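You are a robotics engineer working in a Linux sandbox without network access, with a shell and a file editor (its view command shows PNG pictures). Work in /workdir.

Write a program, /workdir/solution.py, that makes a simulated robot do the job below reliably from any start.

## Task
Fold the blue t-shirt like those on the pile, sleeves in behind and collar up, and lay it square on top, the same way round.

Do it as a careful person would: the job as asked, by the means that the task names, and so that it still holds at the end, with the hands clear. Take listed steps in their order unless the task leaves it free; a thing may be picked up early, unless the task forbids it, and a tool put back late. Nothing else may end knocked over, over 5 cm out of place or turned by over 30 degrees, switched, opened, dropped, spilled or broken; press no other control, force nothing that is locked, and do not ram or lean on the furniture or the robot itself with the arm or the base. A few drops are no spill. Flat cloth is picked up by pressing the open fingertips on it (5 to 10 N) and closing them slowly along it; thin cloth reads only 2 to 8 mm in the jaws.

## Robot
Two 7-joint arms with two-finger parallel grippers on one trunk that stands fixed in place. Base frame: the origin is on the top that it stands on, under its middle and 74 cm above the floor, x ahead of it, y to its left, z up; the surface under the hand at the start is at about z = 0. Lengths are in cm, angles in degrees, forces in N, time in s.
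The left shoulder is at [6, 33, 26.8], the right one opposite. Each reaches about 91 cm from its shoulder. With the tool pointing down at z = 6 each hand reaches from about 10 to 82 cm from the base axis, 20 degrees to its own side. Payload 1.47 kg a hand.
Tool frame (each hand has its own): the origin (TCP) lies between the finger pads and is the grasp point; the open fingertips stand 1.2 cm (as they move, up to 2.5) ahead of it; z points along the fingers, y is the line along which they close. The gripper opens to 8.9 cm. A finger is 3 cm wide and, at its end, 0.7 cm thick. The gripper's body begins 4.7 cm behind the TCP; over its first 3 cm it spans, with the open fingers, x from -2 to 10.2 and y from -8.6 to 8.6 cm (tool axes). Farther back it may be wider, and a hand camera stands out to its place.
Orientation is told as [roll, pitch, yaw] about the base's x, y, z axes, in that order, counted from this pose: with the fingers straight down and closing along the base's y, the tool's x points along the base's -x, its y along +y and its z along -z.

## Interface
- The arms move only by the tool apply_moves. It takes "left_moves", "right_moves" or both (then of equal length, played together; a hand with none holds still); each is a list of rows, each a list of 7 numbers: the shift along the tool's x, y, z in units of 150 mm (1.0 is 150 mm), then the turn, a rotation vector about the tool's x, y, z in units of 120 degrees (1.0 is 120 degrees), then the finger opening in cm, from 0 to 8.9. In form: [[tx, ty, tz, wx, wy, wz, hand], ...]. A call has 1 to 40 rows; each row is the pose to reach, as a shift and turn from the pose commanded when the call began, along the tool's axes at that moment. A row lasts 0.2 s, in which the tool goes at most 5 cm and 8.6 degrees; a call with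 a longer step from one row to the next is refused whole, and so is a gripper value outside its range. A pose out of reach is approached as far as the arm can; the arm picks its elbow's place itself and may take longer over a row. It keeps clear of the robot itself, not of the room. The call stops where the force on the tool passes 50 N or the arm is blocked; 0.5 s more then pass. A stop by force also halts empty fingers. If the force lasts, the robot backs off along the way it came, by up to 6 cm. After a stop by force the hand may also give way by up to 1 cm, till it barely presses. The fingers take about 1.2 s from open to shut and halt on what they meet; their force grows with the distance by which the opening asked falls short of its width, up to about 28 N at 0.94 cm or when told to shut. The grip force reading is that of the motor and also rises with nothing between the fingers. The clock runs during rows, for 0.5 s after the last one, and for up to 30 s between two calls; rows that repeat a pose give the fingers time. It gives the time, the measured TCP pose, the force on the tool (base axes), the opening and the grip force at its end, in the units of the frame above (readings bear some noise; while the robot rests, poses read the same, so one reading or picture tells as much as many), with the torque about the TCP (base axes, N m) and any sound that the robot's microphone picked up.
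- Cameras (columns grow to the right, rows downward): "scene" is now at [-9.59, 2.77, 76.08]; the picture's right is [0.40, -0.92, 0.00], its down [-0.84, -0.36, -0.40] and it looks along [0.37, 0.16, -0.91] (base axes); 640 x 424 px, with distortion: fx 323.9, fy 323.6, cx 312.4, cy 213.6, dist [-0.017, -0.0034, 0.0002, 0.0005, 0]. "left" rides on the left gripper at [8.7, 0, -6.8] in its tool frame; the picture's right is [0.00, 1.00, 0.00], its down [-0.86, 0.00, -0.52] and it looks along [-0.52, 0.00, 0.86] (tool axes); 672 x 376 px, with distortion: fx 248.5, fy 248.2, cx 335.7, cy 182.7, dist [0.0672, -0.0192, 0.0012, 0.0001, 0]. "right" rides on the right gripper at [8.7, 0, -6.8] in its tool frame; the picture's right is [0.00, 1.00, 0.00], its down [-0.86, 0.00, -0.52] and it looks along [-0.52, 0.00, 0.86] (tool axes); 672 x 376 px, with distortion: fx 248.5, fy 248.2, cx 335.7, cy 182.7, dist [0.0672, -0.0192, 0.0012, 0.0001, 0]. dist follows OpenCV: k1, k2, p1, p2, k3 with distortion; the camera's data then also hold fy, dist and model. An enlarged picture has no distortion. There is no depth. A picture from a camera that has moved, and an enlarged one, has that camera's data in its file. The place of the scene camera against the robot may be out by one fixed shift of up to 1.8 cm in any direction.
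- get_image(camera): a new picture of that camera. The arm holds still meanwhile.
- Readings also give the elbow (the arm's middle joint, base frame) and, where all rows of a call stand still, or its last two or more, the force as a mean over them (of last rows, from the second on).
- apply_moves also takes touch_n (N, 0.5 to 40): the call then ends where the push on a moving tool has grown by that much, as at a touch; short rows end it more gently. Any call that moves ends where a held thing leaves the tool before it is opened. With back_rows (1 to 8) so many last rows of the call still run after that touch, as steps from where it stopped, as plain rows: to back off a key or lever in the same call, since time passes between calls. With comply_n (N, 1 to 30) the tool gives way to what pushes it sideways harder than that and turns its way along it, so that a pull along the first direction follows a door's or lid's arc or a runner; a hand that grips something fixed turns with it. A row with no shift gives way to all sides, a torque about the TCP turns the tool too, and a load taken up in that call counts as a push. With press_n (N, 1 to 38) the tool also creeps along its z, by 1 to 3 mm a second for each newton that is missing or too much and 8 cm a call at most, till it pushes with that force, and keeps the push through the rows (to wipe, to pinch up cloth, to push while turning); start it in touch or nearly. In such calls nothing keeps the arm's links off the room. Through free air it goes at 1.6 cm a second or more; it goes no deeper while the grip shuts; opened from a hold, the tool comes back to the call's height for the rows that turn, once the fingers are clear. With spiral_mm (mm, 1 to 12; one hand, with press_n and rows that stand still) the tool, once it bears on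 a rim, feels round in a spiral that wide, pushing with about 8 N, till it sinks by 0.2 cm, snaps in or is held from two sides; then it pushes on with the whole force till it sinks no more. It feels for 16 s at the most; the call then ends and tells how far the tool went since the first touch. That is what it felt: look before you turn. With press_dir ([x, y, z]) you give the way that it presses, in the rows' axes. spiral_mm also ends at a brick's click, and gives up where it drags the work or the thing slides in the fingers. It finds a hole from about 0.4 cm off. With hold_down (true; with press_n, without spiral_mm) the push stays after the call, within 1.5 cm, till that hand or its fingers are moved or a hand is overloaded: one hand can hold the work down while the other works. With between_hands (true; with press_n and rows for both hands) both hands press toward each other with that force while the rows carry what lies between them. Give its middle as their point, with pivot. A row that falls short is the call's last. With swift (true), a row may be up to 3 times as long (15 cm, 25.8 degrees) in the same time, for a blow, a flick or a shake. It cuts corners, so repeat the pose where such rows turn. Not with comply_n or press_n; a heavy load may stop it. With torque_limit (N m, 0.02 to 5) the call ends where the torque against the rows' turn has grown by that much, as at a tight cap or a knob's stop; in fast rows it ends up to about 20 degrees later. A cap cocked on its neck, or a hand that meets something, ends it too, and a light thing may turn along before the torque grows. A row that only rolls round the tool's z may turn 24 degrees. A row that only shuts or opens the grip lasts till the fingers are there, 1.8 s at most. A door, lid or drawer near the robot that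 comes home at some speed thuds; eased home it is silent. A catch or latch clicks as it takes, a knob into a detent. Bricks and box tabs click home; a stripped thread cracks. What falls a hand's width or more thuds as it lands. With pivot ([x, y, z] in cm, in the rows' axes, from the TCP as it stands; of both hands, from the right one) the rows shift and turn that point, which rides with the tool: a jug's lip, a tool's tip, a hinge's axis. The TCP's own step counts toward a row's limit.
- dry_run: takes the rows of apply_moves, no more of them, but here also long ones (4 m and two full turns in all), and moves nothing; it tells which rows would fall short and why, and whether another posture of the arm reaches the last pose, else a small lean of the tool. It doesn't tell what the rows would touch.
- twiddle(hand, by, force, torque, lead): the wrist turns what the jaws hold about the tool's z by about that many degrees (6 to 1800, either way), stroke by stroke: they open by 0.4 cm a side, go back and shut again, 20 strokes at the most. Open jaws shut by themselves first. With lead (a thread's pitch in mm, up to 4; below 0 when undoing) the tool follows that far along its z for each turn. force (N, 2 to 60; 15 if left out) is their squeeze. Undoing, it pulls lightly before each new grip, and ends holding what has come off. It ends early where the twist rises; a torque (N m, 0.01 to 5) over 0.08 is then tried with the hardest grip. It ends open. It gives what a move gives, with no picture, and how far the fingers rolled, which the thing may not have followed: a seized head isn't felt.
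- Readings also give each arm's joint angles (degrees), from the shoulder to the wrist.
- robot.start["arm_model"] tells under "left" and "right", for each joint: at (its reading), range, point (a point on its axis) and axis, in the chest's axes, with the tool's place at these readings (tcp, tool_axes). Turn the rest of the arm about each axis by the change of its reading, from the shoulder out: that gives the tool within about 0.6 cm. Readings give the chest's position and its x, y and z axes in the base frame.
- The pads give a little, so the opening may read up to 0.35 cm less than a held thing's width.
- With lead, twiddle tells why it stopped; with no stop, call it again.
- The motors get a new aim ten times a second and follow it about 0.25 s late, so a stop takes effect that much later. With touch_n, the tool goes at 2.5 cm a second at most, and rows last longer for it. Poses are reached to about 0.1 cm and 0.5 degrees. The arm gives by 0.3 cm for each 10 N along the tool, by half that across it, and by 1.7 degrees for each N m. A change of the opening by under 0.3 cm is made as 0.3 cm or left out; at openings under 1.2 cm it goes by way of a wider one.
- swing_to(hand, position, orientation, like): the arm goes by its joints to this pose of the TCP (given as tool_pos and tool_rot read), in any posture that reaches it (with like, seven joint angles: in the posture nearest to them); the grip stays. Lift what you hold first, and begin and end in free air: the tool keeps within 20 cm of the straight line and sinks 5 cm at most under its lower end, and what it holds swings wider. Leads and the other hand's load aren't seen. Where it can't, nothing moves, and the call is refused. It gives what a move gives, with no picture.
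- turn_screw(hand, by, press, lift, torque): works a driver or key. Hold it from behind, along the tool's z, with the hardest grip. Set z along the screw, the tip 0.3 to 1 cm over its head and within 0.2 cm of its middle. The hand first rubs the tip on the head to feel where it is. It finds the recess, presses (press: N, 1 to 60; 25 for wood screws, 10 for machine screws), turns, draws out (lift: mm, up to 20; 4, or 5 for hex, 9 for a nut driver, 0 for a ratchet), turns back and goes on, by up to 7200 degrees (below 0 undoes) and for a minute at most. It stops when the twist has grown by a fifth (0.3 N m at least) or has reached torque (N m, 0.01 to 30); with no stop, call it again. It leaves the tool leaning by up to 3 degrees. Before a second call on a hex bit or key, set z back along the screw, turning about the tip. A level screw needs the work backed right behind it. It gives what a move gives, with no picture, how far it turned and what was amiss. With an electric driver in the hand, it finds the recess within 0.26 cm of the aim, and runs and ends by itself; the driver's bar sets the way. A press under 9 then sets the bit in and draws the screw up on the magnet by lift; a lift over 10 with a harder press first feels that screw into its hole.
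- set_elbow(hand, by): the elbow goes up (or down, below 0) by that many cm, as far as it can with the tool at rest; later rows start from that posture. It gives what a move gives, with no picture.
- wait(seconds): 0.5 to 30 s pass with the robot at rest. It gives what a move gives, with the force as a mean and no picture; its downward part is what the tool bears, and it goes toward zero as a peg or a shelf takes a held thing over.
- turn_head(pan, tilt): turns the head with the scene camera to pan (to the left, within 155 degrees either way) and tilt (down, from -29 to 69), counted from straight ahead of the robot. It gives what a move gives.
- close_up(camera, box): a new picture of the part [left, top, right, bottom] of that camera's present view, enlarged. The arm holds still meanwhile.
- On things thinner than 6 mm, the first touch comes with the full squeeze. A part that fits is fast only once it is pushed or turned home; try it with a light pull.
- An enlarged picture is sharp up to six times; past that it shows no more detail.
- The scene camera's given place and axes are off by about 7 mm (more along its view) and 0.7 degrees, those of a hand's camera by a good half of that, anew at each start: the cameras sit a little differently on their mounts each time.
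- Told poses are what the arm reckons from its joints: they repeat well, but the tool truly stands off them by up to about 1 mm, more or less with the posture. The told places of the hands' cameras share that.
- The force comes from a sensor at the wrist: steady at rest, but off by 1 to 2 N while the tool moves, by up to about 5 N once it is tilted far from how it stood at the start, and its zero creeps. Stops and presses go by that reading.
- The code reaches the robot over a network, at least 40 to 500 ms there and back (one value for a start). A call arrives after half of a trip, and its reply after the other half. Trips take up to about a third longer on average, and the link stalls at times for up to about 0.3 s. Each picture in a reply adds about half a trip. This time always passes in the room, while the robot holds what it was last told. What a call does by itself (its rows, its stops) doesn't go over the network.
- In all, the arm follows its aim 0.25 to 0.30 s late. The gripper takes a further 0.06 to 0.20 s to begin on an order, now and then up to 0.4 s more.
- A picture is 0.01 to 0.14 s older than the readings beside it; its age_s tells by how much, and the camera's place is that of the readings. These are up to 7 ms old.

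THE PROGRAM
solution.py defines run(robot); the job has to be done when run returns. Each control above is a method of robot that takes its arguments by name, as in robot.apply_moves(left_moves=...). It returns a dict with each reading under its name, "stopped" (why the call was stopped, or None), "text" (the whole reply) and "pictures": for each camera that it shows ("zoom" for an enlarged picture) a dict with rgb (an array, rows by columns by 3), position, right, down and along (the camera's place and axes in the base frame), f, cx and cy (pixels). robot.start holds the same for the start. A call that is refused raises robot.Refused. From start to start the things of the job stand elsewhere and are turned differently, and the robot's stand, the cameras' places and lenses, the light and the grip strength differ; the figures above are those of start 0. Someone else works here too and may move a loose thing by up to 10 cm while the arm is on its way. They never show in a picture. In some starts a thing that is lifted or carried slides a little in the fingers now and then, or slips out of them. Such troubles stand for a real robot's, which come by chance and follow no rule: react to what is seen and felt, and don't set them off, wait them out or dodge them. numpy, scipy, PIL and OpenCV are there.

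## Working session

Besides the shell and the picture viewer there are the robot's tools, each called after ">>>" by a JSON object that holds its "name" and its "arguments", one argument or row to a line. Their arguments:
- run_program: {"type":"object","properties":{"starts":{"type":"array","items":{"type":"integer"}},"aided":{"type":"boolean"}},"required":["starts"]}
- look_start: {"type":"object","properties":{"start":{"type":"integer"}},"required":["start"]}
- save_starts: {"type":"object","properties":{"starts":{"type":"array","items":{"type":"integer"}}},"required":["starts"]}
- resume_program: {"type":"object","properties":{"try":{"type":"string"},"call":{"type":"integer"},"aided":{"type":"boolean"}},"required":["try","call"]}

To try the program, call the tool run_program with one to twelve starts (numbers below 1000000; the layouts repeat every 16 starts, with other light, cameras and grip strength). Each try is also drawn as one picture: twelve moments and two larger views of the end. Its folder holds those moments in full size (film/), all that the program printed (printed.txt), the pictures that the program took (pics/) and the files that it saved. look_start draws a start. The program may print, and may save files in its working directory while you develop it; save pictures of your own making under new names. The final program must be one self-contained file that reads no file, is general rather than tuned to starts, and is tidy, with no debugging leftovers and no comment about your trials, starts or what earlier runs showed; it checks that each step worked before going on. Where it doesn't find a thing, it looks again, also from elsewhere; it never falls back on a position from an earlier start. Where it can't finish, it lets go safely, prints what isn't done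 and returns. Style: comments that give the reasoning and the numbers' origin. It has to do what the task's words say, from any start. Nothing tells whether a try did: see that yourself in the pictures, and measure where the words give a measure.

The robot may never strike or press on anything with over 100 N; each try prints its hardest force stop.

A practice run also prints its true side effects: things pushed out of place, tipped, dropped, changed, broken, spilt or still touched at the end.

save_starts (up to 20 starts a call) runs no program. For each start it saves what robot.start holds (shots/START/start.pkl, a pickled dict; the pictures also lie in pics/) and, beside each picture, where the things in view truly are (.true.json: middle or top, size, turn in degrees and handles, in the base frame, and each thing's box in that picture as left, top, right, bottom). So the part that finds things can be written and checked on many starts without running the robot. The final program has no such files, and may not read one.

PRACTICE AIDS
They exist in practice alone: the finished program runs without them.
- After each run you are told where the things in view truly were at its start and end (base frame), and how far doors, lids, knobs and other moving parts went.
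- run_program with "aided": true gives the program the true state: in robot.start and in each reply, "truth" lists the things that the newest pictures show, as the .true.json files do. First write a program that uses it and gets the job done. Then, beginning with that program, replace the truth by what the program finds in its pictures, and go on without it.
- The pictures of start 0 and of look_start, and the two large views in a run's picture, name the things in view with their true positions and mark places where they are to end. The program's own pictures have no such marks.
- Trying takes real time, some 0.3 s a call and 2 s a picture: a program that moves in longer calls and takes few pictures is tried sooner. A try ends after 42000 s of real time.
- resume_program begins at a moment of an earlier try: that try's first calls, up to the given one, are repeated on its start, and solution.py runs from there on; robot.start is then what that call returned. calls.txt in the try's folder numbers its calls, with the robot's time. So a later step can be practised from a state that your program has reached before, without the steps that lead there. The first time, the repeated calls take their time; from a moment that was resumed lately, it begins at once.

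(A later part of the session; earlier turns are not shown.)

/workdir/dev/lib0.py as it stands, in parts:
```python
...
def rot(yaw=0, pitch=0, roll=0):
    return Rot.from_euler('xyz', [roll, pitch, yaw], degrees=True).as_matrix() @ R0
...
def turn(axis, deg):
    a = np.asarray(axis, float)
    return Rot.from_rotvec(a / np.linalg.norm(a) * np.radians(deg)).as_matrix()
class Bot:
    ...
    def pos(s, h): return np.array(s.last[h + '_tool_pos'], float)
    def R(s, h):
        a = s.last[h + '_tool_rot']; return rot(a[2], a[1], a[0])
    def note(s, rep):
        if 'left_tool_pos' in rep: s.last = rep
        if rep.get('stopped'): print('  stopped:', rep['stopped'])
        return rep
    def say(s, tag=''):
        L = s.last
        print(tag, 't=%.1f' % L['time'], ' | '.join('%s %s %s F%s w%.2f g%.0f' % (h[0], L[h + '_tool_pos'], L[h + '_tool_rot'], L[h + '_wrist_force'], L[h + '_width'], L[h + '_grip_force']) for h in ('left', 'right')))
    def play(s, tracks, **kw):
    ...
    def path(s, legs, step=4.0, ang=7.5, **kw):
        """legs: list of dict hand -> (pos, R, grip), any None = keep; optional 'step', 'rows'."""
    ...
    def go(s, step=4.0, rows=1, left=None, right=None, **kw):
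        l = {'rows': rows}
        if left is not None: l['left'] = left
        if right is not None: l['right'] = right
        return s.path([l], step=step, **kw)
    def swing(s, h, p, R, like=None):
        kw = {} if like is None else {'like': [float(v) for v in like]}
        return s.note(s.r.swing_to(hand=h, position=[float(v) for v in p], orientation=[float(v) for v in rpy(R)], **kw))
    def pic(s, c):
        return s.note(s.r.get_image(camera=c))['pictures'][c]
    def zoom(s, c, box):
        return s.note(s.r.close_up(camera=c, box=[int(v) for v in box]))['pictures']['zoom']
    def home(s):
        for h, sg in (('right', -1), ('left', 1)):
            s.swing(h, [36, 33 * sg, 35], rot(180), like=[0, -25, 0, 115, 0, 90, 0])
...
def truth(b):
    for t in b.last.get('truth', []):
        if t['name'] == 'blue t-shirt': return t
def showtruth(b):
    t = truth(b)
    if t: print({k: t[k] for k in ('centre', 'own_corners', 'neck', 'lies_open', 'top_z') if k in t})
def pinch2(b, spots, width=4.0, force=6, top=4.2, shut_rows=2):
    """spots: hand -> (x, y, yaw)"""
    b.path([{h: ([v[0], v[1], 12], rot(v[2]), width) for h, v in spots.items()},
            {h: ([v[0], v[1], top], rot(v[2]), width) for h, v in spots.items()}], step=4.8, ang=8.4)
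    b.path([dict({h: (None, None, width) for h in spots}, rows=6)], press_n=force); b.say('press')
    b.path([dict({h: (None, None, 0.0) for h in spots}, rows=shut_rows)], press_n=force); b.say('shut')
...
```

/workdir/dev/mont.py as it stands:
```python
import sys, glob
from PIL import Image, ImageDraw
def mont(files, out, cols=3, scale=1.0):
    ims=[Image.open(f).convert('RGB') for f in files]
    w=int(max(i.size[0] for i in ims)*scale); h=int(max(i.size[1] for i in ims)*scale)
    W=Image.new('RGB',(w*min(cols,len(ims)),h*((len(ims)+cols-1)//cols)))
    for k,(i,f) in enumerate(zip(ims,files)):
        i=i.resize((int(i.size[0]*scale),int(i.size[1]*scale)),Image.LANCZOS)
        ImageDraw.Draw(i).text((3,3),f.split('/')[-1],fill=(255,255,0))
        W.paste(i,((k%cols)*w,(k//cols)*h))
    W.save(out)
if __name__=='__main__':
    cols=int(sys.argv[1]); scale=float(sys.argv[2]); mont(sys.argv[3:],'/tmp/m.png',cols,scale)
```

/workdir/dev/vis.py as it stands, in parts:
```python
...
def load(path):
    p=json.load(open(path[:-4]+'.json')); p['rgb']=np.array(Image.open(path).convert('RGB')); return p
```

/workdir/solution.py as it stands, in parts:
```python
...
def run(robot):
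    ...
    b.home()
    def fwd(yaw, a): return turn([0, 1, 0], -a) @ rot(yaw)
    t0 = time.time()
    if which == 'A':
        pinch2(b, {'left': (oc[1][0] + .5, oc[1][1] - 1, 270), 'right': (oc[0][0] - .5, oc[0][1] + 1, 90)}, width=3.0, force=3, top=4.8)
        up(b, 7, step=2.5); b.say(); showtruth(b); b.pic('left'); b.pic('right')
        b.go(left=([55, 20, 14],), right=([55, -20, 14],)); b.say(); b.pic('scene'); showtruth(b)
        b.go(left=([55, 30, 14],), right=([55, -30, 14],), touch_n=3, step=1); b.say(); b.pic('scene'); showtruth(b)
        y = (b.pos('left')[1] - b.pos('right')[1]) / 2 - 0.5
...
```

>>> {"name": "run_program", "arguments": {
  "starts": [3,9,7],
  "aided": true
}}

```text
start 3: the program ran to its end; ended at 43 s after 19 calls; force stops 0; side effects: none; picture: runs/005_start3/film.png
truly, at the start (base frame, cm): blue t-shirt middle [30.1, -3.5, 0.8], its own corners (two of the hem, then the upper outer ends) [[51.4, -18.8, 1.6], [39.8, 15.4, 1.6], [9.2, 18.2, 0.3], [25.3, -19.4, 0.9]], the middle of its top edge [13.7, -13.0, 0.6], 55% lying open
truly, at the end (base frame, cm): blue t-shirt middle [30.1, -3.5, 0.8], its own corners (two of the hem, then the upper outer ends) [[51.3, -18.8, 1.2], [39.7, 15.4, 1.4], [9.2, 18.2, 0.3], [25.3, -19.4, 0.9]], the middle of its top edge [13.7, -13.0, 0.6], 55% lying open
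press t=15.4 l [40.31, 14.43, 3.93] [-0.1, 0.2, -89.9] F[0.2, -0.1, -0.2] w3.00 g0 | r [50.92, -17.93, 4.01] [0.1, 0.3, 89.8] F[-0.2, 0.0, 0.4] w3.04 g0
shut t=19.9 l [40.34, 14.44, 2.9] [-0.1, 0.2, -89.9] F[-0.5, 0.1, 2.5] w0.00 g20 | r [50.93, -17.92, 3.08] [0.0, 0.3, 89.8] F[-0.8, -0.2, 2.8] w0.00 g18
 t=21.6 l [40.25, 14.45, 9.78] [-0.1, 0.1, -89.9] F[0.2, -0.1, -0.1] w0.00 g20 | r [50.86, -17.92, 9.99] [0.0, 0.3, 89.8] F[-0.2, -0.2, 0.0] w0.00 g18
{'centre': [30.1, -3.5, 0.8], 'own_corners': [[51.3, -18.8, 1.2], [39.7, 15.4, 1.4], [9.2, 18.2, 0.3], [25.3, -19.4, 0.9]], 'neck': [13.7, -13.0, 0.6], 'lies_open': 0.55, 'top_z': 4.4}
 t=25.2 l [55.02, 19.93, 14.02] [-0.2, 0.1, -90.0] F[0.1, 0.0, -0.3] w0.00 g20 | r [55.07, -20.08, 14.01] [0.0, 0.3, 89.9] F[-0.1, 0.0, -0.1] w0.00 g18
{'centre': [30.1, -3.5, 0.8], 'own_corners': [[51.3, -18.8, 1.2], [39.7, 15.4, 1.4], [9.2, 18.2, 0.3], [25.3, -19.4, 0.9]], 'neck': [13.7, -13.0, 0.6], 'lies_open': 0.55, 'top_z': 4.4}
 t=31.1 l [55.02, 30.07, 14.01] [-0.1, 0.2, -89.9] F[0.2, -0.2, -0.2] w0.00 g20 | r [54.91, -30.03, 13.89] [0.1, 0.3, 89.8] F[-0.2, 0.1, -0.2] w0.00 g19
{'centre': [30.1, -3.5, 0.8], 'own_corners': [[51.3, -18.8, 1.2], [39.7, 15.4, 1.4], [9.2, 18.2, 0.3], [25.3, -19.4, 0.9]], 'neck': [13.7, -13.0, 0.6], 'lies_open': 0.55, 'top_z': 4.4}
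 t=35.7 l [44.89, 29.61, 80.06] [84.9, 0.0, -90.0] F[-0.9, -0.1, 0.1] w0.00 g19 | r [45.03, -29.73, 80.09] [-84.9, -0.3, 89.8] F[1.1, -0.4, 0.6] w0.00 g18
{'centre': [30.1, -3.5, 0.8], 'own_corners': [[51.3, -18.8, 1.2], [39.7, 15.4, 1.4], [9.2, 18.2, 0.3], [25.3, -19.4, 0.9]], 'neck': [13.7, -13.0, 0.6], 'lies_open': 0.55, 'top_z': 4.4}
  stopped: stopped in row 4 (right hand): the arm was blocked (upper arm on something outside); the commanded pose is now the measured one
 t=40.7 l [36.0, 29.54, 78.51] [85.2, 0.2, -90.0] F[-0.7, -0.1, -0.1] w0.00 g20 | r [37.84, -29.81, 78.48] [-85.2, -0.3, 89.7] F[1.1, -0.6, 0.3] w0.00 g18
{'centre': [30.1, -3.5, 0.8], 'own_corners': [[51.3, -18.8, 1.2], [39.7, 15.4, 1.4], [9.2, 18.2, 0.3], [25.3, -19.4, 0.9]], 'neck': [13.7, -13.0, 0.6], 'lies_open': 0.55, 'top_z': 4.4}
real 91.52973294258118

start 9: the program ran to its end; ended at 29 s after 15 calls; force stops 0; side effects: staff tee is still touched; picture: runs/005_start9/film.png
truly, at the start (base frame, cm): blue t-shirt middle [28.1, -3.6, 0.8], its own corners (two of the hem, then the upper outer ends) [[47.2, -21.6, 1.6], [40.2, 13.8, 1.6], [10.4, 20.7, 0.3], [21.2, -18.7, 0.9]], the middle of its top edge [10.6, -10.8, 0.6], 55% lying open
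truly, at the end (base frame, cm): blue t-shirt middle [42.6, -1.4, 17.2], its own corners (two of the hem, then the upper outer ends) [[38.8, -24.9, 25.6], [40.1, 19.5, 23.8], [43.7, 24.8, 0.5], [42.5, -25.9, 0.1]], the middle of its top edge [32.3, -2.4, 0.2], 19% lying open
press t=14.3 l [42.13, 17.94, 2.69] [0.1, 0.1, -90.3] F[-1.2, 0.2, 5.2] w5.05 g1 | r [45.53, -24.47, 2.72] [-0.2, 0.0, 89.9] F[-0.5, -0.4, 5.5] w5.08 g1
shut t=20.1 l [42.3, 17.96, 2.98] [0.3, -0.2, -89.9] F[0.2, -0.2, 6.5] w0.69 g22 | r [45.7, -24.44, 2.91] [-0.4, -0.1, 89.9] F[1.2, 0.8, 7.1] w0.49 g4
 t=21.9 l [42.07, 17.98, 9.59] [-0.1, 0.0, -90.0] F[-0.2, -0.8, -0.4] w0.69 g22 | r [45.4, -24.41, 9.57] [0.2, 0.0, 89.8] F[0.1, 0.4, -0.3] w0.26 g28
{'centre': [28.8, -3.0, 2.1], 'own_corners': [[45.4, -21.1, 7.5], [40.3, 13.3, 8.2], [11.8, 21.3, 0.3], [22.1, -18.0, 0.9]], 'neck': [11.5, -10.0, 0.6], 'lies_open': 0.52, 'top_z': 9.1}
  stopped: stopped in row 8 (left hand): the arm was blocked (upper arm on something outside); the commanded pose is now the measured one
 t=24.9 l [41.24, 19.4, 38.09] [36.3, -0.3, -90.1] F[-0.1, -0.9, -0.4] w0.63 g21 | r [42.92, -22.96, 38.53] [-37.0, -0.1, 90.0] F[0.4, -0.8, -0.4] w0.26 g28
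{'centre': [42.8, -1.4, 17.0], 'own_corners': [[39.2, -25.0, 25.1], [40.2, 19.6, 23.6], [43.6, 24.8, 0.3], [42.2, -26.8, 0.1]], 'neck': [32.2, -2.4, 0.2], 'lies_open': 0.19, 'top_z': 37.6}
  stopped: stopped in row 2 (left hand): the arm was blocked (upper arm on something outside); the commanded pose is now the measured one
 t=27.6 l [41.12, 19.54, 38.19] [36.0, -0.4, -89.8] F[-0.4, -0.8, -0.9] w0.63 g21 | r [41.96, -22.93, 39.53] [-38.6, -0.3, 89.9] F[-1.3, -0.3, 1.8] w0.26 g28
{'centre': [42.6, -1.4, 17.2], 'own_corners': [[38.8, -24.9, 25.5], [40.1, 19.6, 23.8], [43.7, 24.9, 0.5], [42.5, -25.9, 0.1]], 'neck': [32.3, -2.4, 0.2], 'lies_open': 0.19, 'top_z': 37.8}
real 192.82297229766846

start 7: the program ran to its end; ended at 31 s after 14 calls; force stops 0; side effects: staff tee is still touched; pressed on wall back with the arm or base; picture: runs/005_start7/film.png
truly, at the start (base frame, cm): blue t-shirt middle [32.0, 0.4, 0.8], its own corners (two of the hem, then the upper outer ends) [[50.0, -18.6, 1.6], [45.0, 17.1, 1.6], [15.6, 25.6, 0.3], [24.3, -14.4, 0.9]], the middle of its top edge [14.2, -5.9, 0.6], 55% lying open; folded blue t-shirt middle [29.6, 58.9, 2.9], turned 74.0 degrees; folded blue t-shirt middle [28.1, 58.2, 0.9], turned 72.0 degrees
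truly, at the end (base frame, cm): blue t-shirt middle [40.0, 1.0, 4.6], its own corners (two of the hem, then the upper outer ends) [[62.3, -21.9, -7.1], [64.1, 16.2, -2.6], [26.7, 21.2, 0.3], [27.7, -17.1, 14.8]], the middle of its top edge [47.2, 0.6, 0.2], 41% lying open
press t=15.2 l [27.02, 18.95, 2.85] [-0.3, -0.1, -90.2] F[0.1, -1.3, 3.6] w5.00 g0 | r [29.19, -13.08, 2.82] [0.3, 0.5, 89.8] F[-1.0, -1.5, 6.4] w5.11 g1
shut t=18.0 l [27.01, 18.94, 2.74] [-0.3, -0.1, -90.1] F[-1.6, 0.2, 6.8] w0.20 g23 | r [29.16, -12.98, 3.07] [0.2, -0.1, 90.0] F[-2.5, 0.0, 7.4] w0.68 g17
 t=19.6 l [26.9, 18.93, 9.52] [-0.1, -0.2, -90.2] F[0.5, -0.5, -0.4] w0.20 g23 | r [29.1, -13.11, 9.96] [0.1, -0.1, 90.0] F[-0.2, -0.4, -0.3] w0.68 g16
{'centre': [32.4, 1.0, 2.1], 'own_corners': [[50.0, -17.2, 1.6], [42.1, 18.0, 1.1], [17.8, 25.7, 0.3], [26.7, -14.4, 6.3]], 'neck': [16.1, -5.2, 0.6], 'lies_open': 0.48, 'top_z': 11.1}
 t=23.0 l [62.02, 15.97, 30.06] [20.1, 0.1, -90.1] F[0.2, -0.9, -1.1] w0.20 g23 | r [61.97, -15.96, 30.0] [-19.9, 0.5, 90.0] F[-0.7, 0.0, -0.4] w0.68 g16
{'centre': [62.3, 0.8, 12.0], 'own_corners': [[59.1, -17.1, -11.7], [58.3, 17.1, 1.4], [62.2, 24.5, 12.3], [61.6, -17.3, 25.2]], 'neck': [56.9, -0.7, 1.8], 'lies_open': 0.17, 'top_z': 31.1}
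  stopped: stopped in row 18 (left hand): the arm was blocked (upper arm on something outside); the commanded pose is now the measured one
 t=28.8 l [29.29, 16.04, 19.26] [4.5, -0.6, -89.6] F[0.7, -0.1, -0.4] w0.20 g23 | r [29.23, -15.82, 19.46] [-5.2, -0.3, 90.0] F[-0.2, 0.0, -0.3] w0.68 g16
{'centre': [40.0, 1.0, 4.6], 'own_corners': [[62.3, -21.9, -7.1], [64.1, 16.2, -2.6], [26.7, 21.2, 0.3], [27.7, -17.1, 14.8]], 'neck': [47.2, 0.6, 0.2], 'lies_open': 0.41, 'top_z': 20.6}
real 217.89799284934998
```

```bash
cd /workdir; ls -ld --time-style=full-iso runs/*
```

```text
drwxr-xr-x 3 agent agent 4096 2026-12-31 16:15:12.967335600 +0000 runs/002_start1
drwxr-xr-x 4 agent agent 4096 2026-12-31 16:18:01.943328011 +0000 runs/003_start3
drwxr-xr-x 4 agent agent 4096 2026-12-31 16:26:40.623304718 +0000 runs/004_start3
drwxr-xr-x 4 agent agent 4096 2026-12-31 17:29:20.695135857 +0000 runs/005_start3
drwxr-xr-x 4 agent agent 4096 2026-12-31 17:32:03.275128556 +0000 runs/005_start7
drwxr-xr-x 4 agent agent 4096 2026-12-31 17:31:23.983130321 +0000 runs/005_start9
```

```bash
cd /workdir; python3 dev/mont.py 4 0.7 $(ls runs/005_start9/pics/*.png runs/005_start7/pics/*.png | grep -v 000_); grep -h -i "elbow" runs/005_start7/printed.txt | head
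```

```text
(no output)
```

View /tmp/m.png

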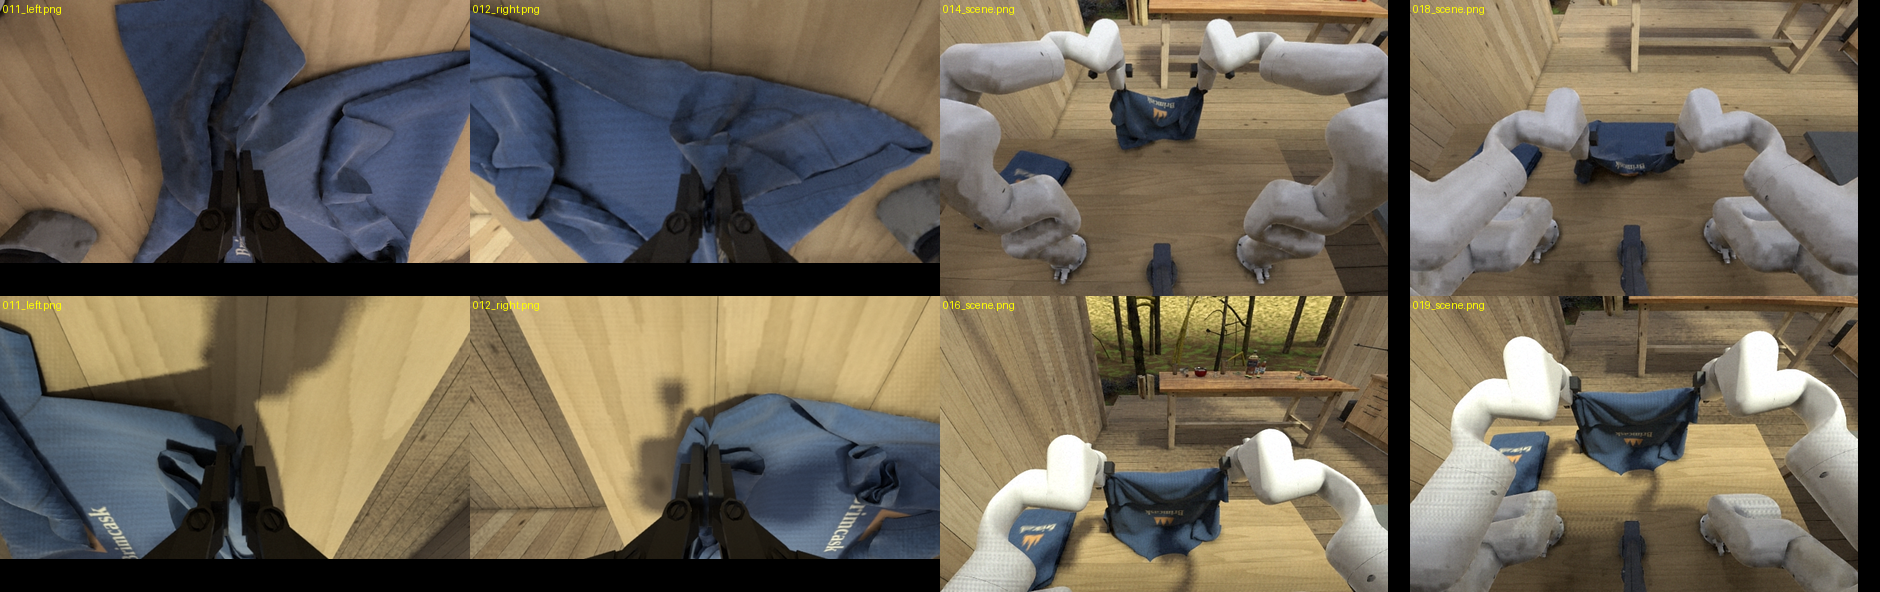

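```bash
cd /workdir
cat > dev/e4.py <<'E'
def run(robot):
    b = Bot(robot)
    T = truth(b)
    b.note(robot.turn_head(pan=0, tilt=60))
    b.home(); b.pic('scene')
    h = {30.1: 'left', 32.0: 'left', 28.1: 'right', 31.8: 'left'}[T['centre'][0]]
    sg = 1 if h == 'left' else -1
    for az in (-60, -40, -20, 0, 25, 50):
        a = np.radians(az * sg); d = np.array([np.cos(a), np.sin(a), 0]); S = np.array([6, 33 * sg, 28])
        b.swing(h, S + 38 * d, rot(180 + az * sg), like=[-az if h == 'left' else -az, -20, 0, 120, 0, 80, 0])
        r = b.go(**{h: (S + 12 * d,)}, step=1.0)
        print('DATA', h, az, r[h + '_tool_pos'], r[h + '_joint angles'], r[h + '_elbow'], [l for l in r['text'].split('\n') if 'reach' in l])
        b.go(**{h: (S + 38 * d,)})
    for az, tilt in ((0, 0), (0, 30), (-30, 0), (-30, 30)):
        a = np.radians(az * sg); d = np.array([np.cos(a), np.sin(a), 0]); S = np.array([6, 33 * sg, 7])
        R = turn([-d[1], d[0], 0], tilt) @ rot(180 + 90 * sg)
        b.swing(h, S + 38 * d + [0, 0, 5], R, like=[-az, -20, 0, 120, 0, 80, 90])
        b.go(**{h: (S + 30 * d,)})
        r = b.go(**{h: (S + 8 * d,)}, step=1.0)
        print('LOW', h, az, tilt, r[h + '_tool_pos'], r[h + '_joint angles'], r[h + '_elbow'], [l for l in r['text'].split('\n') if 'reach' in l])
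        b.go(**{h: (S + 38 * d + [0, 0, 5],)})
E
cat dev/lib0.py dev/e4.py > solution.py
```

```text
(no output)
```

>>> {"name": "run_program", "arguments": {
  "starts": [3,9,7],
  "aided": true
}}

```text
start 3: the program ran to its end; ended at 119 s after 38 calls; force stops 0; side effects: none; picture: runs/006_start3/film.png
truly, at the start (base frame, cm): blue t-shirt middle [30.1, -3.5, 0.8], its own corners (two of the hem, then the upper outer ends) [[51.4, -18.8, 1.6], [39.8, 15.4, 1.6], [9.2, 18.2, 0.3], [25.3, -19.4, 0.9]], the middle of its top edge [13.7, -13.0, 0.6], 55% lying open
truly, at the end (base frame, cm): blue t-shirt middle [30.1, -3.5, 0.8], its own corners (two of the hem, then the upper outer ends) [[51.4, -18.8, 1.6], [39.8, 15.4, 1.6], [9.2, 18.2, 0.3], [25.3, -19.4, 0.9]], the middle of its top edge [13.7, -13.0, 0.6], 55% lying open; folded blue t-shirt middle [35.5, 55.9, 0.9], turned 83.0 degrees; folded blue t-shirt middle [37.1, 55.6, 2.9], turned 85.0 degrees
DATA left -60 [12.08, 22.64, 27.96] [55.3, -78.0, 1.8, 156.1, 1.7, 101.8, -3.9] [-9.8, 55.59, 38.01] []
  stopped: stopped in row 19 (left hand): the arm was blocked (upper arm on something outside); the commanded pose is now the measured one
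DATA left -40 [21.78, 19.76, 27.89] [34.0, -57.1, 3.8, 150.8, 3.2, 86.2, -4.2] [-12.22, 44.9, 47.1] []
  stopped: stopped in row 19 (left hand): the arm was blocked (upper arm on something outside); the commanded pose is now the measured one
DATA left -20 [26.01, 25.75, 27.56] [30.2, -54.8, -6.8, 150.1, -5.3, 85.6, 6.8] [-11.79, 44.11, 48.01] []
  stopped: stopped in row 18 (left hand): the arm was blocked (upper arm on something outside); the commanded pose is now the measured one
DATA left 0 [29.48, 33.07, 27.48] [6.6, -49.2, -4.7, 147.9, -3.6, 82.4, 4.2] [-12.6, 35.6, 49.89] []
  stopped: stopped in row 17 (left hand): the arm was blocked (forearm on something outside); the commanded pose is now the measured one
DATA left 25 [27.28, 42.8, 27.87] [-23.5, -49.8, -0.5, 147.8, -0.9, 82.4, 0.9] [-11.4, 25.51, 49.71] []
  stopped: stopped in row 26 (left hand): the arm was blocked (forearm on something outside); the commanded pose is now the measured one
DATA left 50 [15.04, 43.63, 27.82] [-59.4, -73.2, 4.7, 155.4, 4.4, 98.1, -7.2] [-7.11, 9.9, 40.3] []
  stopped: stopped in row 14 (left hand): the arm was blocked; the commanded pose is now the measured one
LOW left 0 0 [25.43, 32.99, 7.11] [31.9, -58.8, -49.8, 179.3, -49.1, 58.7, 121.1] [-11.71, 48.69, 44.9] []
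LOW left 0 30 [19.46, 32.91, 6.97] [1.1, -23.2, -0.8, 168.3, -0.4, 64.9, 90.7] [-0.7, 33.19, 55.8] ["left hand out of reach, approached as far as the arm can: row 17 (row 17: the arm would meet the robot's body; short by 0.5 cm and 0.0 degrees)"]
LOW left -30 0 [19.93, 25.06, 7.06] [76.6, -115.8, -75.9, 181.2, -75.3, 115.4, 168.2] [4.7, 60.4, 15.2] ['left hand out of reach, approached as far as the arm can: row 15 (row 15: joint 2, 4 at its end (1 is at the shoulder); short by 1.0 cm and 0.0 degrees)']
LOW left -30 30 [17.24, 26.44, 6.98] [31.8, -24.4, -1.7, 169.2, -0.8, 65.2, 120.8] [-0.21, 37.02, 55.71] ["left hand out of reach, approached as far as the arm can: row 18 (row 18: the arm would meet the robot's body; short by 1.0 cm and 0.0 degrees)"]

start 9: the program ran to its end; ended at 107 s after 38 calls; force stops 0; side effects: pressed on wall back with the arm or base; picture: runs/006_start9/film.png
truly, at the start (base frame, cm): blue t-shirt middle [28.1, -3.6, 0.8], its own corners (two of the hem, then the upper outer ends) [[47.2, -21.6, 1.6], [40.2, 13.8, 1.6], [10.4, 20.7, 0.3], [21.2, -18.7, 0.9]], the middle of its top edge [10.6, -10.8, 0.6], 55% lying open
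truly, at the end (base frame, cm): blue t-shirt middle [28.1, -3.6, 0.8], its own corners (two of the hem, then the upper outer ends) [[47.2, -21.6, 1.6], [40.2, 13.8, 1.6], [10.4, 20.7, 0.3], [21.2, -18.7, 0.9]], the middle of its top edge [10.6, -10.8, 0.6], 55% lying open; folded blue t-shirt middle [35.2, 56.5, 2.9], turned 95.0 degrees; folded blue t-shirt middle [33.7, 55.5, 0.9], turned 92.0 degrees
DATA right -60 [12.02, -22.54, 27.9] [55.3, -77.7, 1.9, 156.1, 2.0, 101.7, -3.9] [-9.79, -55.5, 38.18] []
  stopped: stopped in row 20 (right hand): the arm was blocked; the commanded pose is now the measured one
DATA right -40 [21.66, -19.99, 27.66] [36.6, -56.9, 1.7, 151.0, 1.8, 86.5, -2.5] [-11.5, -45.81, 47.21] []
  stopped: stopped in row 19 (right hand): the arm was blocked (upper arm on something outside); the commanded pose is now the measured one
DATA right -20 [25.94, -25.81, 27.61] [30.9, -55.1, -7.4, 150.1, -5.8, 85.7, 7.4] [-11.7, -44.39, 47.79] []
  stopped: stopped in row 18 (right hand): the arm was blocked (upper arm on something outside); the commanded pose is now the measured one
DATA right 0 [29.32, -33.01, 27.38] [6.4, -49.6, -4.5, 148.3, -3.4, 82.3, 3.9] [-12.82, -35.51, 49.8] []
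  stopped: stopped in row 17 (right hand): the arm was blocked (forearm on something outside); the commanded pose is now the measured one
DATA right 25 [27.25, -42.8, 27.81] [-24.5, -49.9, 0.0, 148.0, -0.3, 82.3, 0.2] [-11.29, -25.09, 49.72] []
  stopped: stopped in row 19 (right hand): the arm was blocked (forearm on something outside); the commanded pose is now the measured one
DATA right 50 [19.7, -49.13, 27.8] [-47.6, -54.8, -0.9, 150.0, -1.3, 85.6, 1.8] [-8.21, -17.6, 48.0] []
  stopped: stopped in row 14 (right hand): the arm was blocked (upper arm on something outside); the commanded pose is now the measured one
LOW right 0 0 [23.99, -32.98, 7.09] [29.8, -65.3, -49.9, 181.5, -50.0, 64.1, 120.6] [-13.9, -49.0, 42.1] []
LOW right 0 30 [19.47, -32.88, 7.01] [1.0, -23.6, -0.6, 168.4, -0.2, 64.9, 90.4] [-0.9, -33.18, 55.81] ["right hand out of reach, approached as far as the arm can: row 17 (row 17: the arm would meet the robot's body; short by 0.5 cm and 0.0 degrees)"]
LOW right -30 0 [19.86, -24.82, 6.94] [77.2, -115.9, -76.6, 181.2, -75.9, 115.4, 168.3] [5.0, -60.39, 15.1] ['right hand out of reach, approached as far as the arm can: row 15 (row 15: joint 2, 4 at its end (1 is at the shoulder); short by 0.4 cm and 0.0 degrees)']
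LOW right -30 30 [17.28, -26.57, 7.0] [31.9, -24.7, -2.4, 169.3, -1.1, 65.3, 120.7] [-0.21, -37.2, 55.61] ["right hand out of reach, approached as far as the arm can: row 19 (row 19: the arm would meet the robot's body; short by 1.2 cm and 0.0 degrees)"]

start 7: the program ran to its end; ended at 112 s after 38 calls; force stops 0; side effects: pressed on wall back with the arm or base; picture: runs/006_start7/film.png
truly, at the start (base frame, cm): blue t-shirt middle [32.0, 0.4, 0.8], its own corners (two of the hem, then the upper outer ends) [[50.0, -18.6, 1.6], [45.0, 17.1, 1.6], [15.6, 25.6, 0.3], [24.3, -14.4, 0.9]], the middle of its top edge [14.2, -5.9, 0.6], 55% lying open; folded blue t-shirt middle [29.6, 58.9, 2.9], turned 74.0 degrees; folded blue t-shirt middle [28.1, 58.2, 0.9], turned 72.0 degrees
truly, at the end (base frame, cm): blue t-shirt middle [32.0, 0.4, 0.8], its own corners (two of the hem, then the upper outer ends) [[50.0, -18.6, 1.6], [45.0, 17.1, 1.6], [15.6, 25.6, 0.3], [24.3, -14.4, 0.9]], the middle of its top edge [14.2, -5.9, 0.6], 55% lying open
DATA left -60 [12.03, 22.67, 27.93] [55.5, -78.2, 1.8, 156.2, 1.7, 101.9, -3.6] [-9.81, 55.7, 37.87] []
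  stopped: stopped in row 20 (left hand): the arm was blocked; the commanded pose is now the measured one
DATA left -40 [21.63, 19.93, 27.46] [37.2, -56.7, 1.4, 151.3, 1.6, 86.3, -2.0] [-11.32, 46.01, 47.3] []
  stopped: stopped in row 19 (left hand): the arm was blocked (upper arm on something outside); the commanded pose is now the measured one
DATA left -20 [26.01, 25.72, 27.52] [30.5, -54.8, -7.0, 150.1, -5.5, 85.5, 7.0] [-11.68, 44.18, 48.02] []
  stopped: stopped in row 18 (left hand): the arm was blocked (upper arm on something outside); the commanded pose is now the measured one
DATA left 0 [29.45, 33.01, 27.39] [6.2, -49.4, -4.4, 148.2, -3.3, 82.2, 3.9] [-12.71, 35.4, 49.9] []
  stopped: stopped in row 17 (left hand): the arm was blocked (forearm on something outside); the commanded pose is now the measured one
DATA left 25 [27.25, 42.68, 27.77] [-24.1, -50.0, 0.1, 148.1, -0.5, 82.4, 0.6] [-11.4, 25.18, 49.69] []
  stopped: stopped in row 19 (left hand): the arm was blocked (forearm on something outside); the commanded pose is now the measured one
DATA left 50 [19.7, 49.15, 27.74] [-46.7, -54.8, -1.4, 150.1, -1.8, 85.5, 2.2] [-8.4, 17.91, 47.99] []
  stopped: stopped in row 14 (left hand): the arm was blocked (upper arm on something outside); the commanded pose is now the measured one
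LOW left 0 0 [25.28, 33.0, 7.0] [32.3, -59.0, -50.7, 179.2, -49.5, 59.1, 121.0] [-11.6, 48.9, 44.7] []
LOW left 0 30 [19.47, 32.99, 7.02] [0.3, -23.6, -0.4, 168.4, -0.1, 65.0, 89.9] [-0.9, 33.1, 55.81] ["left hand out of reach, approached as far as the arm can: row 17 (row 17: the arm would meet the robot's body; short by 0.5 cm and 0.0 degrees)"]
LOW left -30 0 [19.75, 25.0, 7.08] [77.2, -115.7, -75.5, 181.2, -74.8, 115.5, 168.5] [4.99, 60.4, 15.3] ['left hand out of reach, approached as far as the arm can: row 16 (row 16: joint 2, 4 at its end (1 is at the shoulder); short by 1.2 cm and 0.0 degrees)']
LOW left -30 30 [17.25, 26.47, 7.05] [32.0, -24.7, -2.0, 169.2, -0.9, 65.4, 121.0] [-0.32, 37.1, 55.61] ["left hand out of reach, approached as far as the arm can: row 18 (row 18: the arm would meet the robot's body; short by 1.0 cm and 0.0 degrees)"]
```

```bash
cd /workdir
cat > dev/kin.py <<'E'
import numpy as np, pickle
from scipy.spatial.transform import Rotation as Rot
AM = pickle.load(open('/workdir/shots/0/start.pkl','rb'))['arm_model']
CH = np.array([0,0,26.8])
def fk(h,q):
    m=AM[h]; R=np.eye(3); t=np.zeros(3); P=[]; A=[]
    for i in range(7):
        p=np.array(m['point'][i]); a=np.array(m['axis'][i]); a=a/np.linalg.norm(a)
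        P.append(R@p+t+CH); A.append(R@a)
        Ri=Rot.from_rotvec(a*np.radians(q[i]-m['at'][i])).as_matrix()
        t=R@(p-Ri@p)+t; R=R@Ri
    return R@np.array(m['tcp'])+t+CH, R@np.array(m['tool_axes']).T, np.array(P), np.array(A)
def ik(h,q,p,R,it=30,bias=0.03):
    q=np.array(q,float); lim=np.array(AM[h]['range'])
    for k in range(it):
        pc,Rc,P,A=fk(h,q)
        e=np.r_[p-pc,30*Rot.from_matrix(R@Rc.T).as_rotvec()]
        if np.linalg.norm(e)<0.02 and k>0: break
        J=np.vstack([np.cross(A,pc-P).T,30*A.T])
        Ji=J.T@np.linalg.inv(J@J.T+1.0*np.eye(6))
        n=np.zeros(7); n[2]=-np.radians(q[2])*bias*(k<3)
        d=Ji@e+(np.eye(7)-Ji@J)@n
        d*=min(1,0.2/max(1e-9,np.abs(d).max()))
        q=np.clip(q+np.degrees(d),lim[:,0]+.5,lim[:,1]-.5)
    pc,Rc,P,A=fk(h,q)
    return q,np.linalg.norm(p-pc),np.degrees(np.linalg.norm(Rot.from_matrix(R@Rc.T).as_rotvec())),P
R0=np.diag([-1.,1.,-1.])
class Mock:
    """kinematics-only stand-in that reports reach, joint and wall margins"""
    class Refused(Exception): pass
    def __init__(s,start=3,truth=None,verbose=True):
        s.start=pickle.load(open(f'/workdir/shots/{start}/start.pkl','rb'))
        s.q={h:np.array(s.start[h+'_joint angles']) for h in('left','right')}
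        s.w={'left':8.9,'right':8.9}; s.t=0; s.truth=truth; s.start['truth']=truth; s.n=0; s.verbose=verbose; s.worst=[]
    def rep(s):
        r={'stopped':None,'text':'','time':s.t,'pictures':s.start['pictures'],'truth':s.truth}
        for h in s.q:
            p,R,P,A=fk(h,s.q[h]); r[h+'_tool_pos']=p.round(2).tolist(); r[h+'_tool_rot']=Rot.from_matrix(R@R0.T).as_euler('xyz',degrees=True).round(2).tolist()
            r[h+'_wrist_force']=[0,0,0]; r[h+'_width']=max(s.w[h],0.3); r[h+'_grip_force']=0; r[h+'_joint angles']=s.q[h].round(1).tolist(); r[h+'_elbow']=P[3].round(1).tolist()
        return r
    def apply_moves(s,left_moves=None,right_moves=None,**kw):
        s.n+=1; mv={h:m for h,m in(('left',left_moves),('right',right_moves)) if m}
        base={h:fk(h,s.q[h])[:2] for h in mv}; n=len(next(iter(mv.values()))); s.t+=0.2*n+.5
        st={h:dict(err=0,ang=0,ex=99,ey=-99,j4=0,j4m=999,j6=-99,j7=0,j5=0) for h in mv}; gap=999; prev={h:np.zeros(6) for h in mv}
        k=3 if kw.get('swift') else 1
        for i in range(n):
            for h in mv:
                r=np.array(mv[h][i]); p0,R=base[h]
                assert np.linalg.norm(r[:3]-prev[h][:3])*15<=5.0*k, 'step'
                assert np.degrees((Rot.from_rotvec(np.radians(r[3:6]*120))*Rot.from_rotvec(np.radians(prev[h][3:6]*120)).inv()).magnitude())<=(24 if np.abs(r[3:5]-prev[h][3:5]).max()<1e-3 else 8.6*k), 'turn'
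                prev[h]=r[:6]
                s.q[h],e,a,P=ik(h,s.q[h],p0+R@r[:3]*15,R@Rot.from_rotvec(np.radians(r[3:6]*120)).as_matrix()); s.w[h]=r[6]
                d=st[h]; q=s.q[h]
                d['err']=max(d['err'],e); d['ang']=max(d['ang'],a); d['ex']=min(d['ex'],P[3][0]); d['ey']=max(d['ey'],P[3][1],P[4][1]); d['j4']=max(d['j4'],q[3]); d['j4m']=min(d['j4m'],q[3]); d['j6']=max(d['j6'],q[5]); d['j7']=max(d['j7'],abs(q[6])); d['j5']=max(d['j5'],abs(q[4]))
            pts=[]
            for h in s.q:
                p,R,P,A=fk(h,s.q[h]); ch=[P[0]-[0,0,22],P[0],P[3],P[4],P[6],p-6*R[:,2]]
                pts.append(np.vstack([np.linspace(a,b,6) for a,b in zip(ch,ch[1:])]))
            gap=min(gap,np.linalg.norm(pts[0][:,None]-pts[1][None],axis=2).min())
        for h,d in st.items():
            bad=[k for k,c in(('REACH',d['err']>.3 or d['ang']>1),('WALL',d['ex']<-7),('J4',d['j4']>174),('J6',d['j6']>170),('J7',d['j7']>168),('J5',d['j5']>165),('GAP',gap<15)) if c]
            if bad: s.worst.append((s.n,h,bad))
            if bad or s.verbose: print('   mock call',s.n,h,' '.join(f'{k}={v:.0f}' for k,v in d.items()),'gap=%.0f'%gap,fk(h,s.q[h])[0].round(0),*bad)
        return s.rep()
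    def swing_to(s,hand,position,orientation,like=None):
        s.n+=1; R=Rot.from_euler('xyz',orientation,degrees=True).as_matrix()@R0
        s.q[hand],e,a,P=ik(hand,like if like is not None else s.q[hand],np.array(position,float),R,100); s.t+=4
        return s.rep()
    def turn_head(s,**k): s.n+=1; s.t+=1; return s.rep()
    def get_image(s,**k): s.n+=1; s.t+=.7; return s.rep()
    def wait(s,**k): s.n+=1; return s.rep()
    def close_up(s,**k): s.n+=1; r=s.rep(); r['pictures']={'zoom':s.start['pictures']['scene']}; return r
if __name__=='__main__':
    import sys, json
    st=int(sys.argv[1]); ns={}
    exec(open('/workdir/solution.py').read(),ns)
    ns['Bot'].say=lambda *a,**k:None; ns['showtruth']=lambda *a:None
    m=Mock(st,json.load(open(f'/workdir/shots/{st}/pics/000_scene.true.json'))['things'],verbose=len(sys.argv)>2)
    ns['run'](m); print('sim time',m.t)
E
python3 - <<'E'
s=open('/workdir/dev/lib0.py').read()
s=s.replace("""' | '.join('%s %s %s F%s w%.2f g%.0f' % (h[0], L[h + '_tool_pos'], L[h + '_tool_rot'], L[h + '_wrist_force'], L[h + '_width'], L[h + '_grip_force']) for h in ('left', 'right')))""",
"""' | '.join('%s %s Fz%.1f w%.2f ex%.0f j3=%.0f' % (h[0], np.round(L[h + '_tool_pos'], 1).tolist(), L[h + '_wrist_force'][2], L[h + '_width'], L[h + '_elbow'][0], L[h + '_joint angles'][2]) for h in ('left', 'right')))""")
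s=s.replace("""        if rep.get('stopped'): print('  stopped:', rep['stopped'])
""","""        if rep.get('stopped'): print('  stopped:', rep['stopped'][:90])
        for l in rep.get('text', '').split('\\n'):
            if 'out of reach' in l: print('  ', l[:10], l[l.find('('):])
""")
s=s.replace("print({k: t[k] for k in ('centre', 'own_corners', 'neck', 'lies_open', 'top_z') if k in t})","print('   T', *[t[k] for k in ('own_corners', 'neck', 'lies_open', 'top_z') if k in t])")
s+='''
def fwd(yaw, a): return turn([0, 1, 0], -a) @ rot(yaw)
def both(x, y, z, tilt=0, yc=0, **kw):
    return dict(left=([x, yc + y, z], fwd(270, tilt)), right=([x, yc - y, z], fwd(90, tilt)), **kw)
def release(b, hands=('left', 'right'), w=4.0, dz=8):
    b.path([{h: (None, None, w) for h in hands}, {h: (b.pos(h) + [0, 0, dz],) for h in hands}])
'''
open('/workdir/dev/lib0.py','w').write(s)
E
cat > dev/e5.py <<'E'
def run(robot):
    b = Bot(robot)
    T = truth(b); oc = np.array(T['own_corners']); co = np.array(T['corners'])
    # start: 3, 9, 7, 2, 12, 13
    v = {30.1: 0, 28.1: 1, 32.0: 2, 31.8: 3, 33.2: 4, 29.2: 5}[T['centre'][0]]
    b.note(robot.turn_head(pan=0, tilt=56))
    b.home()
    t0 = time.time()
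    c = co[:, :2].mean(0)
    L = co[0, :2] + 3.5 * (c - co[0, :2]) / np.linalg.norm(c - co[0, :2]); Rr = co[3, :2] + 4.5 * (c - co[3, :2]) / np.linalg.norm(c - co[3, :2])
    pinch2(b, {'left': (*L, 270), 'right': (*Rr, 90)}, width=5.0, force=7, shut_rows=1)
    y = np.linalg.norm(L - Rr) / 2
    if v < 3:
        H = (60, 56, 52)[v]
        b.path([both(46, y, 25), both(42, y, 50), both(38, y, H, 12), both(29, y, H, 0 if H < 58 else 8)], step=4.8); b.say(); showtruth(b)
        b.path([both(38, y, H - 12), both(56, y, H - 28)], step=4); b.say(); showtruth(b)
    elif v == 3:
        b.path([both(46, y, 25), both(42, y, 50), both(29, y, 52)], step=4.8); b.say(); showtruth(b)
        b.path([both(56, y, 26)], step=4); b.say(); showtruth(b)
    elif v == 4:
        b.path([both(46, y, 25), both(42, y, 50), both(30, y, 46)], step=4.8); b.say(); showtruth(b)
        b.path([both(56, y, 26)], step=4); b.say(); showtruth(b)
    else:
        b.path([both(46, y, 25), both(42, y, 40), both(30, y, 40)], step=4.8); b.say(); showtruth(b)
        b.path([both(56, y, 26)], step=4); b.say(); showtruth(b)
    b.pic('scene')
    b.path([both(50, y, 12), both(52, y, 5)]); release(b)
    b.go(left=([42, 45, 25],), right=([42, -45, 25],), step=4.8); showtruth(b)
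    b.zoom('scene', [170, 150, 470, 350])
    print('real', time.time() - t0)
E
cat dev/lib0.py dev/e5.py > solution.py; python3 dev/kin.py 3 v; for s in 9 7 2 12 13; do python3 dev/kin.py $s; done
```

```text
   mock call 4 left err=0 ang=0 ex=-6 ey=32 j4=149 j4m=131 j6=83 j7=114 j5=10 gap=43 [41. 20.  4.]
   mock call 4 right err=0 ang=0 ex=-5 ey=-24 j4=134 j4m=129 j6=83 j7=110 j5=9 gap=43 [ 50. -22.   4.]
   mock call 5 left err=0 ang=0 ex=13 ey=32 j4=149 j4m=149 j6=28 j7=114 j5=5 gap=43 [41. 20.  4.]
   mock call 5 right err=0 ang=0 ex=19 ey=-25 j4=132 j4m=132 j6=33 j7=110 j5=9 gap=43 [ 50. -22.   4.]
   mock call 6 left err=0 ang=0 ex=13 ey=31 j4=149 j4m=149 j6=28 j7=114 j5=4 gap=43 [41. 20.  4.]
   mock call 6 right err=0 ang=0 ex=19 ey=-24 j4=132 j4m=132 j6=33 j7=110 j5=8 gap=43 [ 50. -22.   4.]
   mock call 7 left err=0 ang=0 ex=-1 ey=32 j4=146 j4m=68 j6=122 j7=109 j5=5 gap=42 [29. 21. 60.]
   mock call 7 right err=0 ang=0 ex=-1 ey=-23 j4=133 j4m=68 j6=122 j7=109 j5=4 gap=42 [ 29. -21.  60.]
   mock call 8 left err=0 ang=0 ex=-2 ey=32 j4=98 j4m=80 j6=118 j7=106 j5=5 gap=43 [56. 21. 32.]
   mock call 8 right err=0 ang=0 ex=-1 ey=-23 j4=98 j4m=80 j6=117 j7=108 j5=4 gap=43 [ 56. -21.  32.]
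   mock call 10 left err=0 ang=0 ex=13 ey=32 j4=129 j4m=101 j6=74 j7=108 j5=5 gap=43 [52. 21.  5.]
   mock call 10 right err=0 ang=0 ex=13 ey=-23 j4=129 j4m=101 j6=74 j7=107 j5=3 gap=43 [ 52. -21.   5.]
   mock call 11 left err=0 ang=0 ex=15 ey=31 j4=127 j4m=124 j6=48 j7=108 j5=5 gap=43 [52. 21. 13.]
   mock call 11 right err=0 ang=0 ex=15 ey=-23 j4=127 j4m=124 j6=48 j7=107 j5=3 gap=43 [ 52. -21.  13.]
   mock call 12 left err=0 ang=0 ex=2 ey=43 j4=134 j4m=128 j6=66 j7=100 j5=3 gap=51 [42. 45. 25.]
   mock call 12 right err=0 ang=0 ex=2 ey=-27 j4=134 j4m=128 j6=67 j7=100 j5=3 gap=51 [ 42. -45.  25.]
real 0.4759397506713867
sim time 26.5
real 0.7742152214050293
sim time 26.099999999999998
real 0.447096586227417
sim time 25.9
real 0.33834099769592285
sim time 25.5
real 0.7100143432617188
sim time 25.3
   mock call 7 left err=0 ang=0 ex=-9 ey=32 j4=138 j4m=107 j6=98 j7=112 j5=9 gap=43 [30. 21. 40.] WALL
   mock call 7 right err=0 ang=0 ex=-9 ey=-23 j4=144 j4m=107 j6=98 j7=104 j5=9 gap=43 [ 30. -21.  40.] WALL
real 0.22977828979492188
sim time 24.7
```

```bash
cd /workdir; sed -i 's/both(42, y, 40), both(30, y, 40)/both(42, y, 40), both(30, y, 40, -12)/' dev/e5.py; cat dev/lib0.py dev/e5.py > solution.py; python3 dev/kin.py 13
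```

```text
real 0.5359511375427246
sim time 24.7
```

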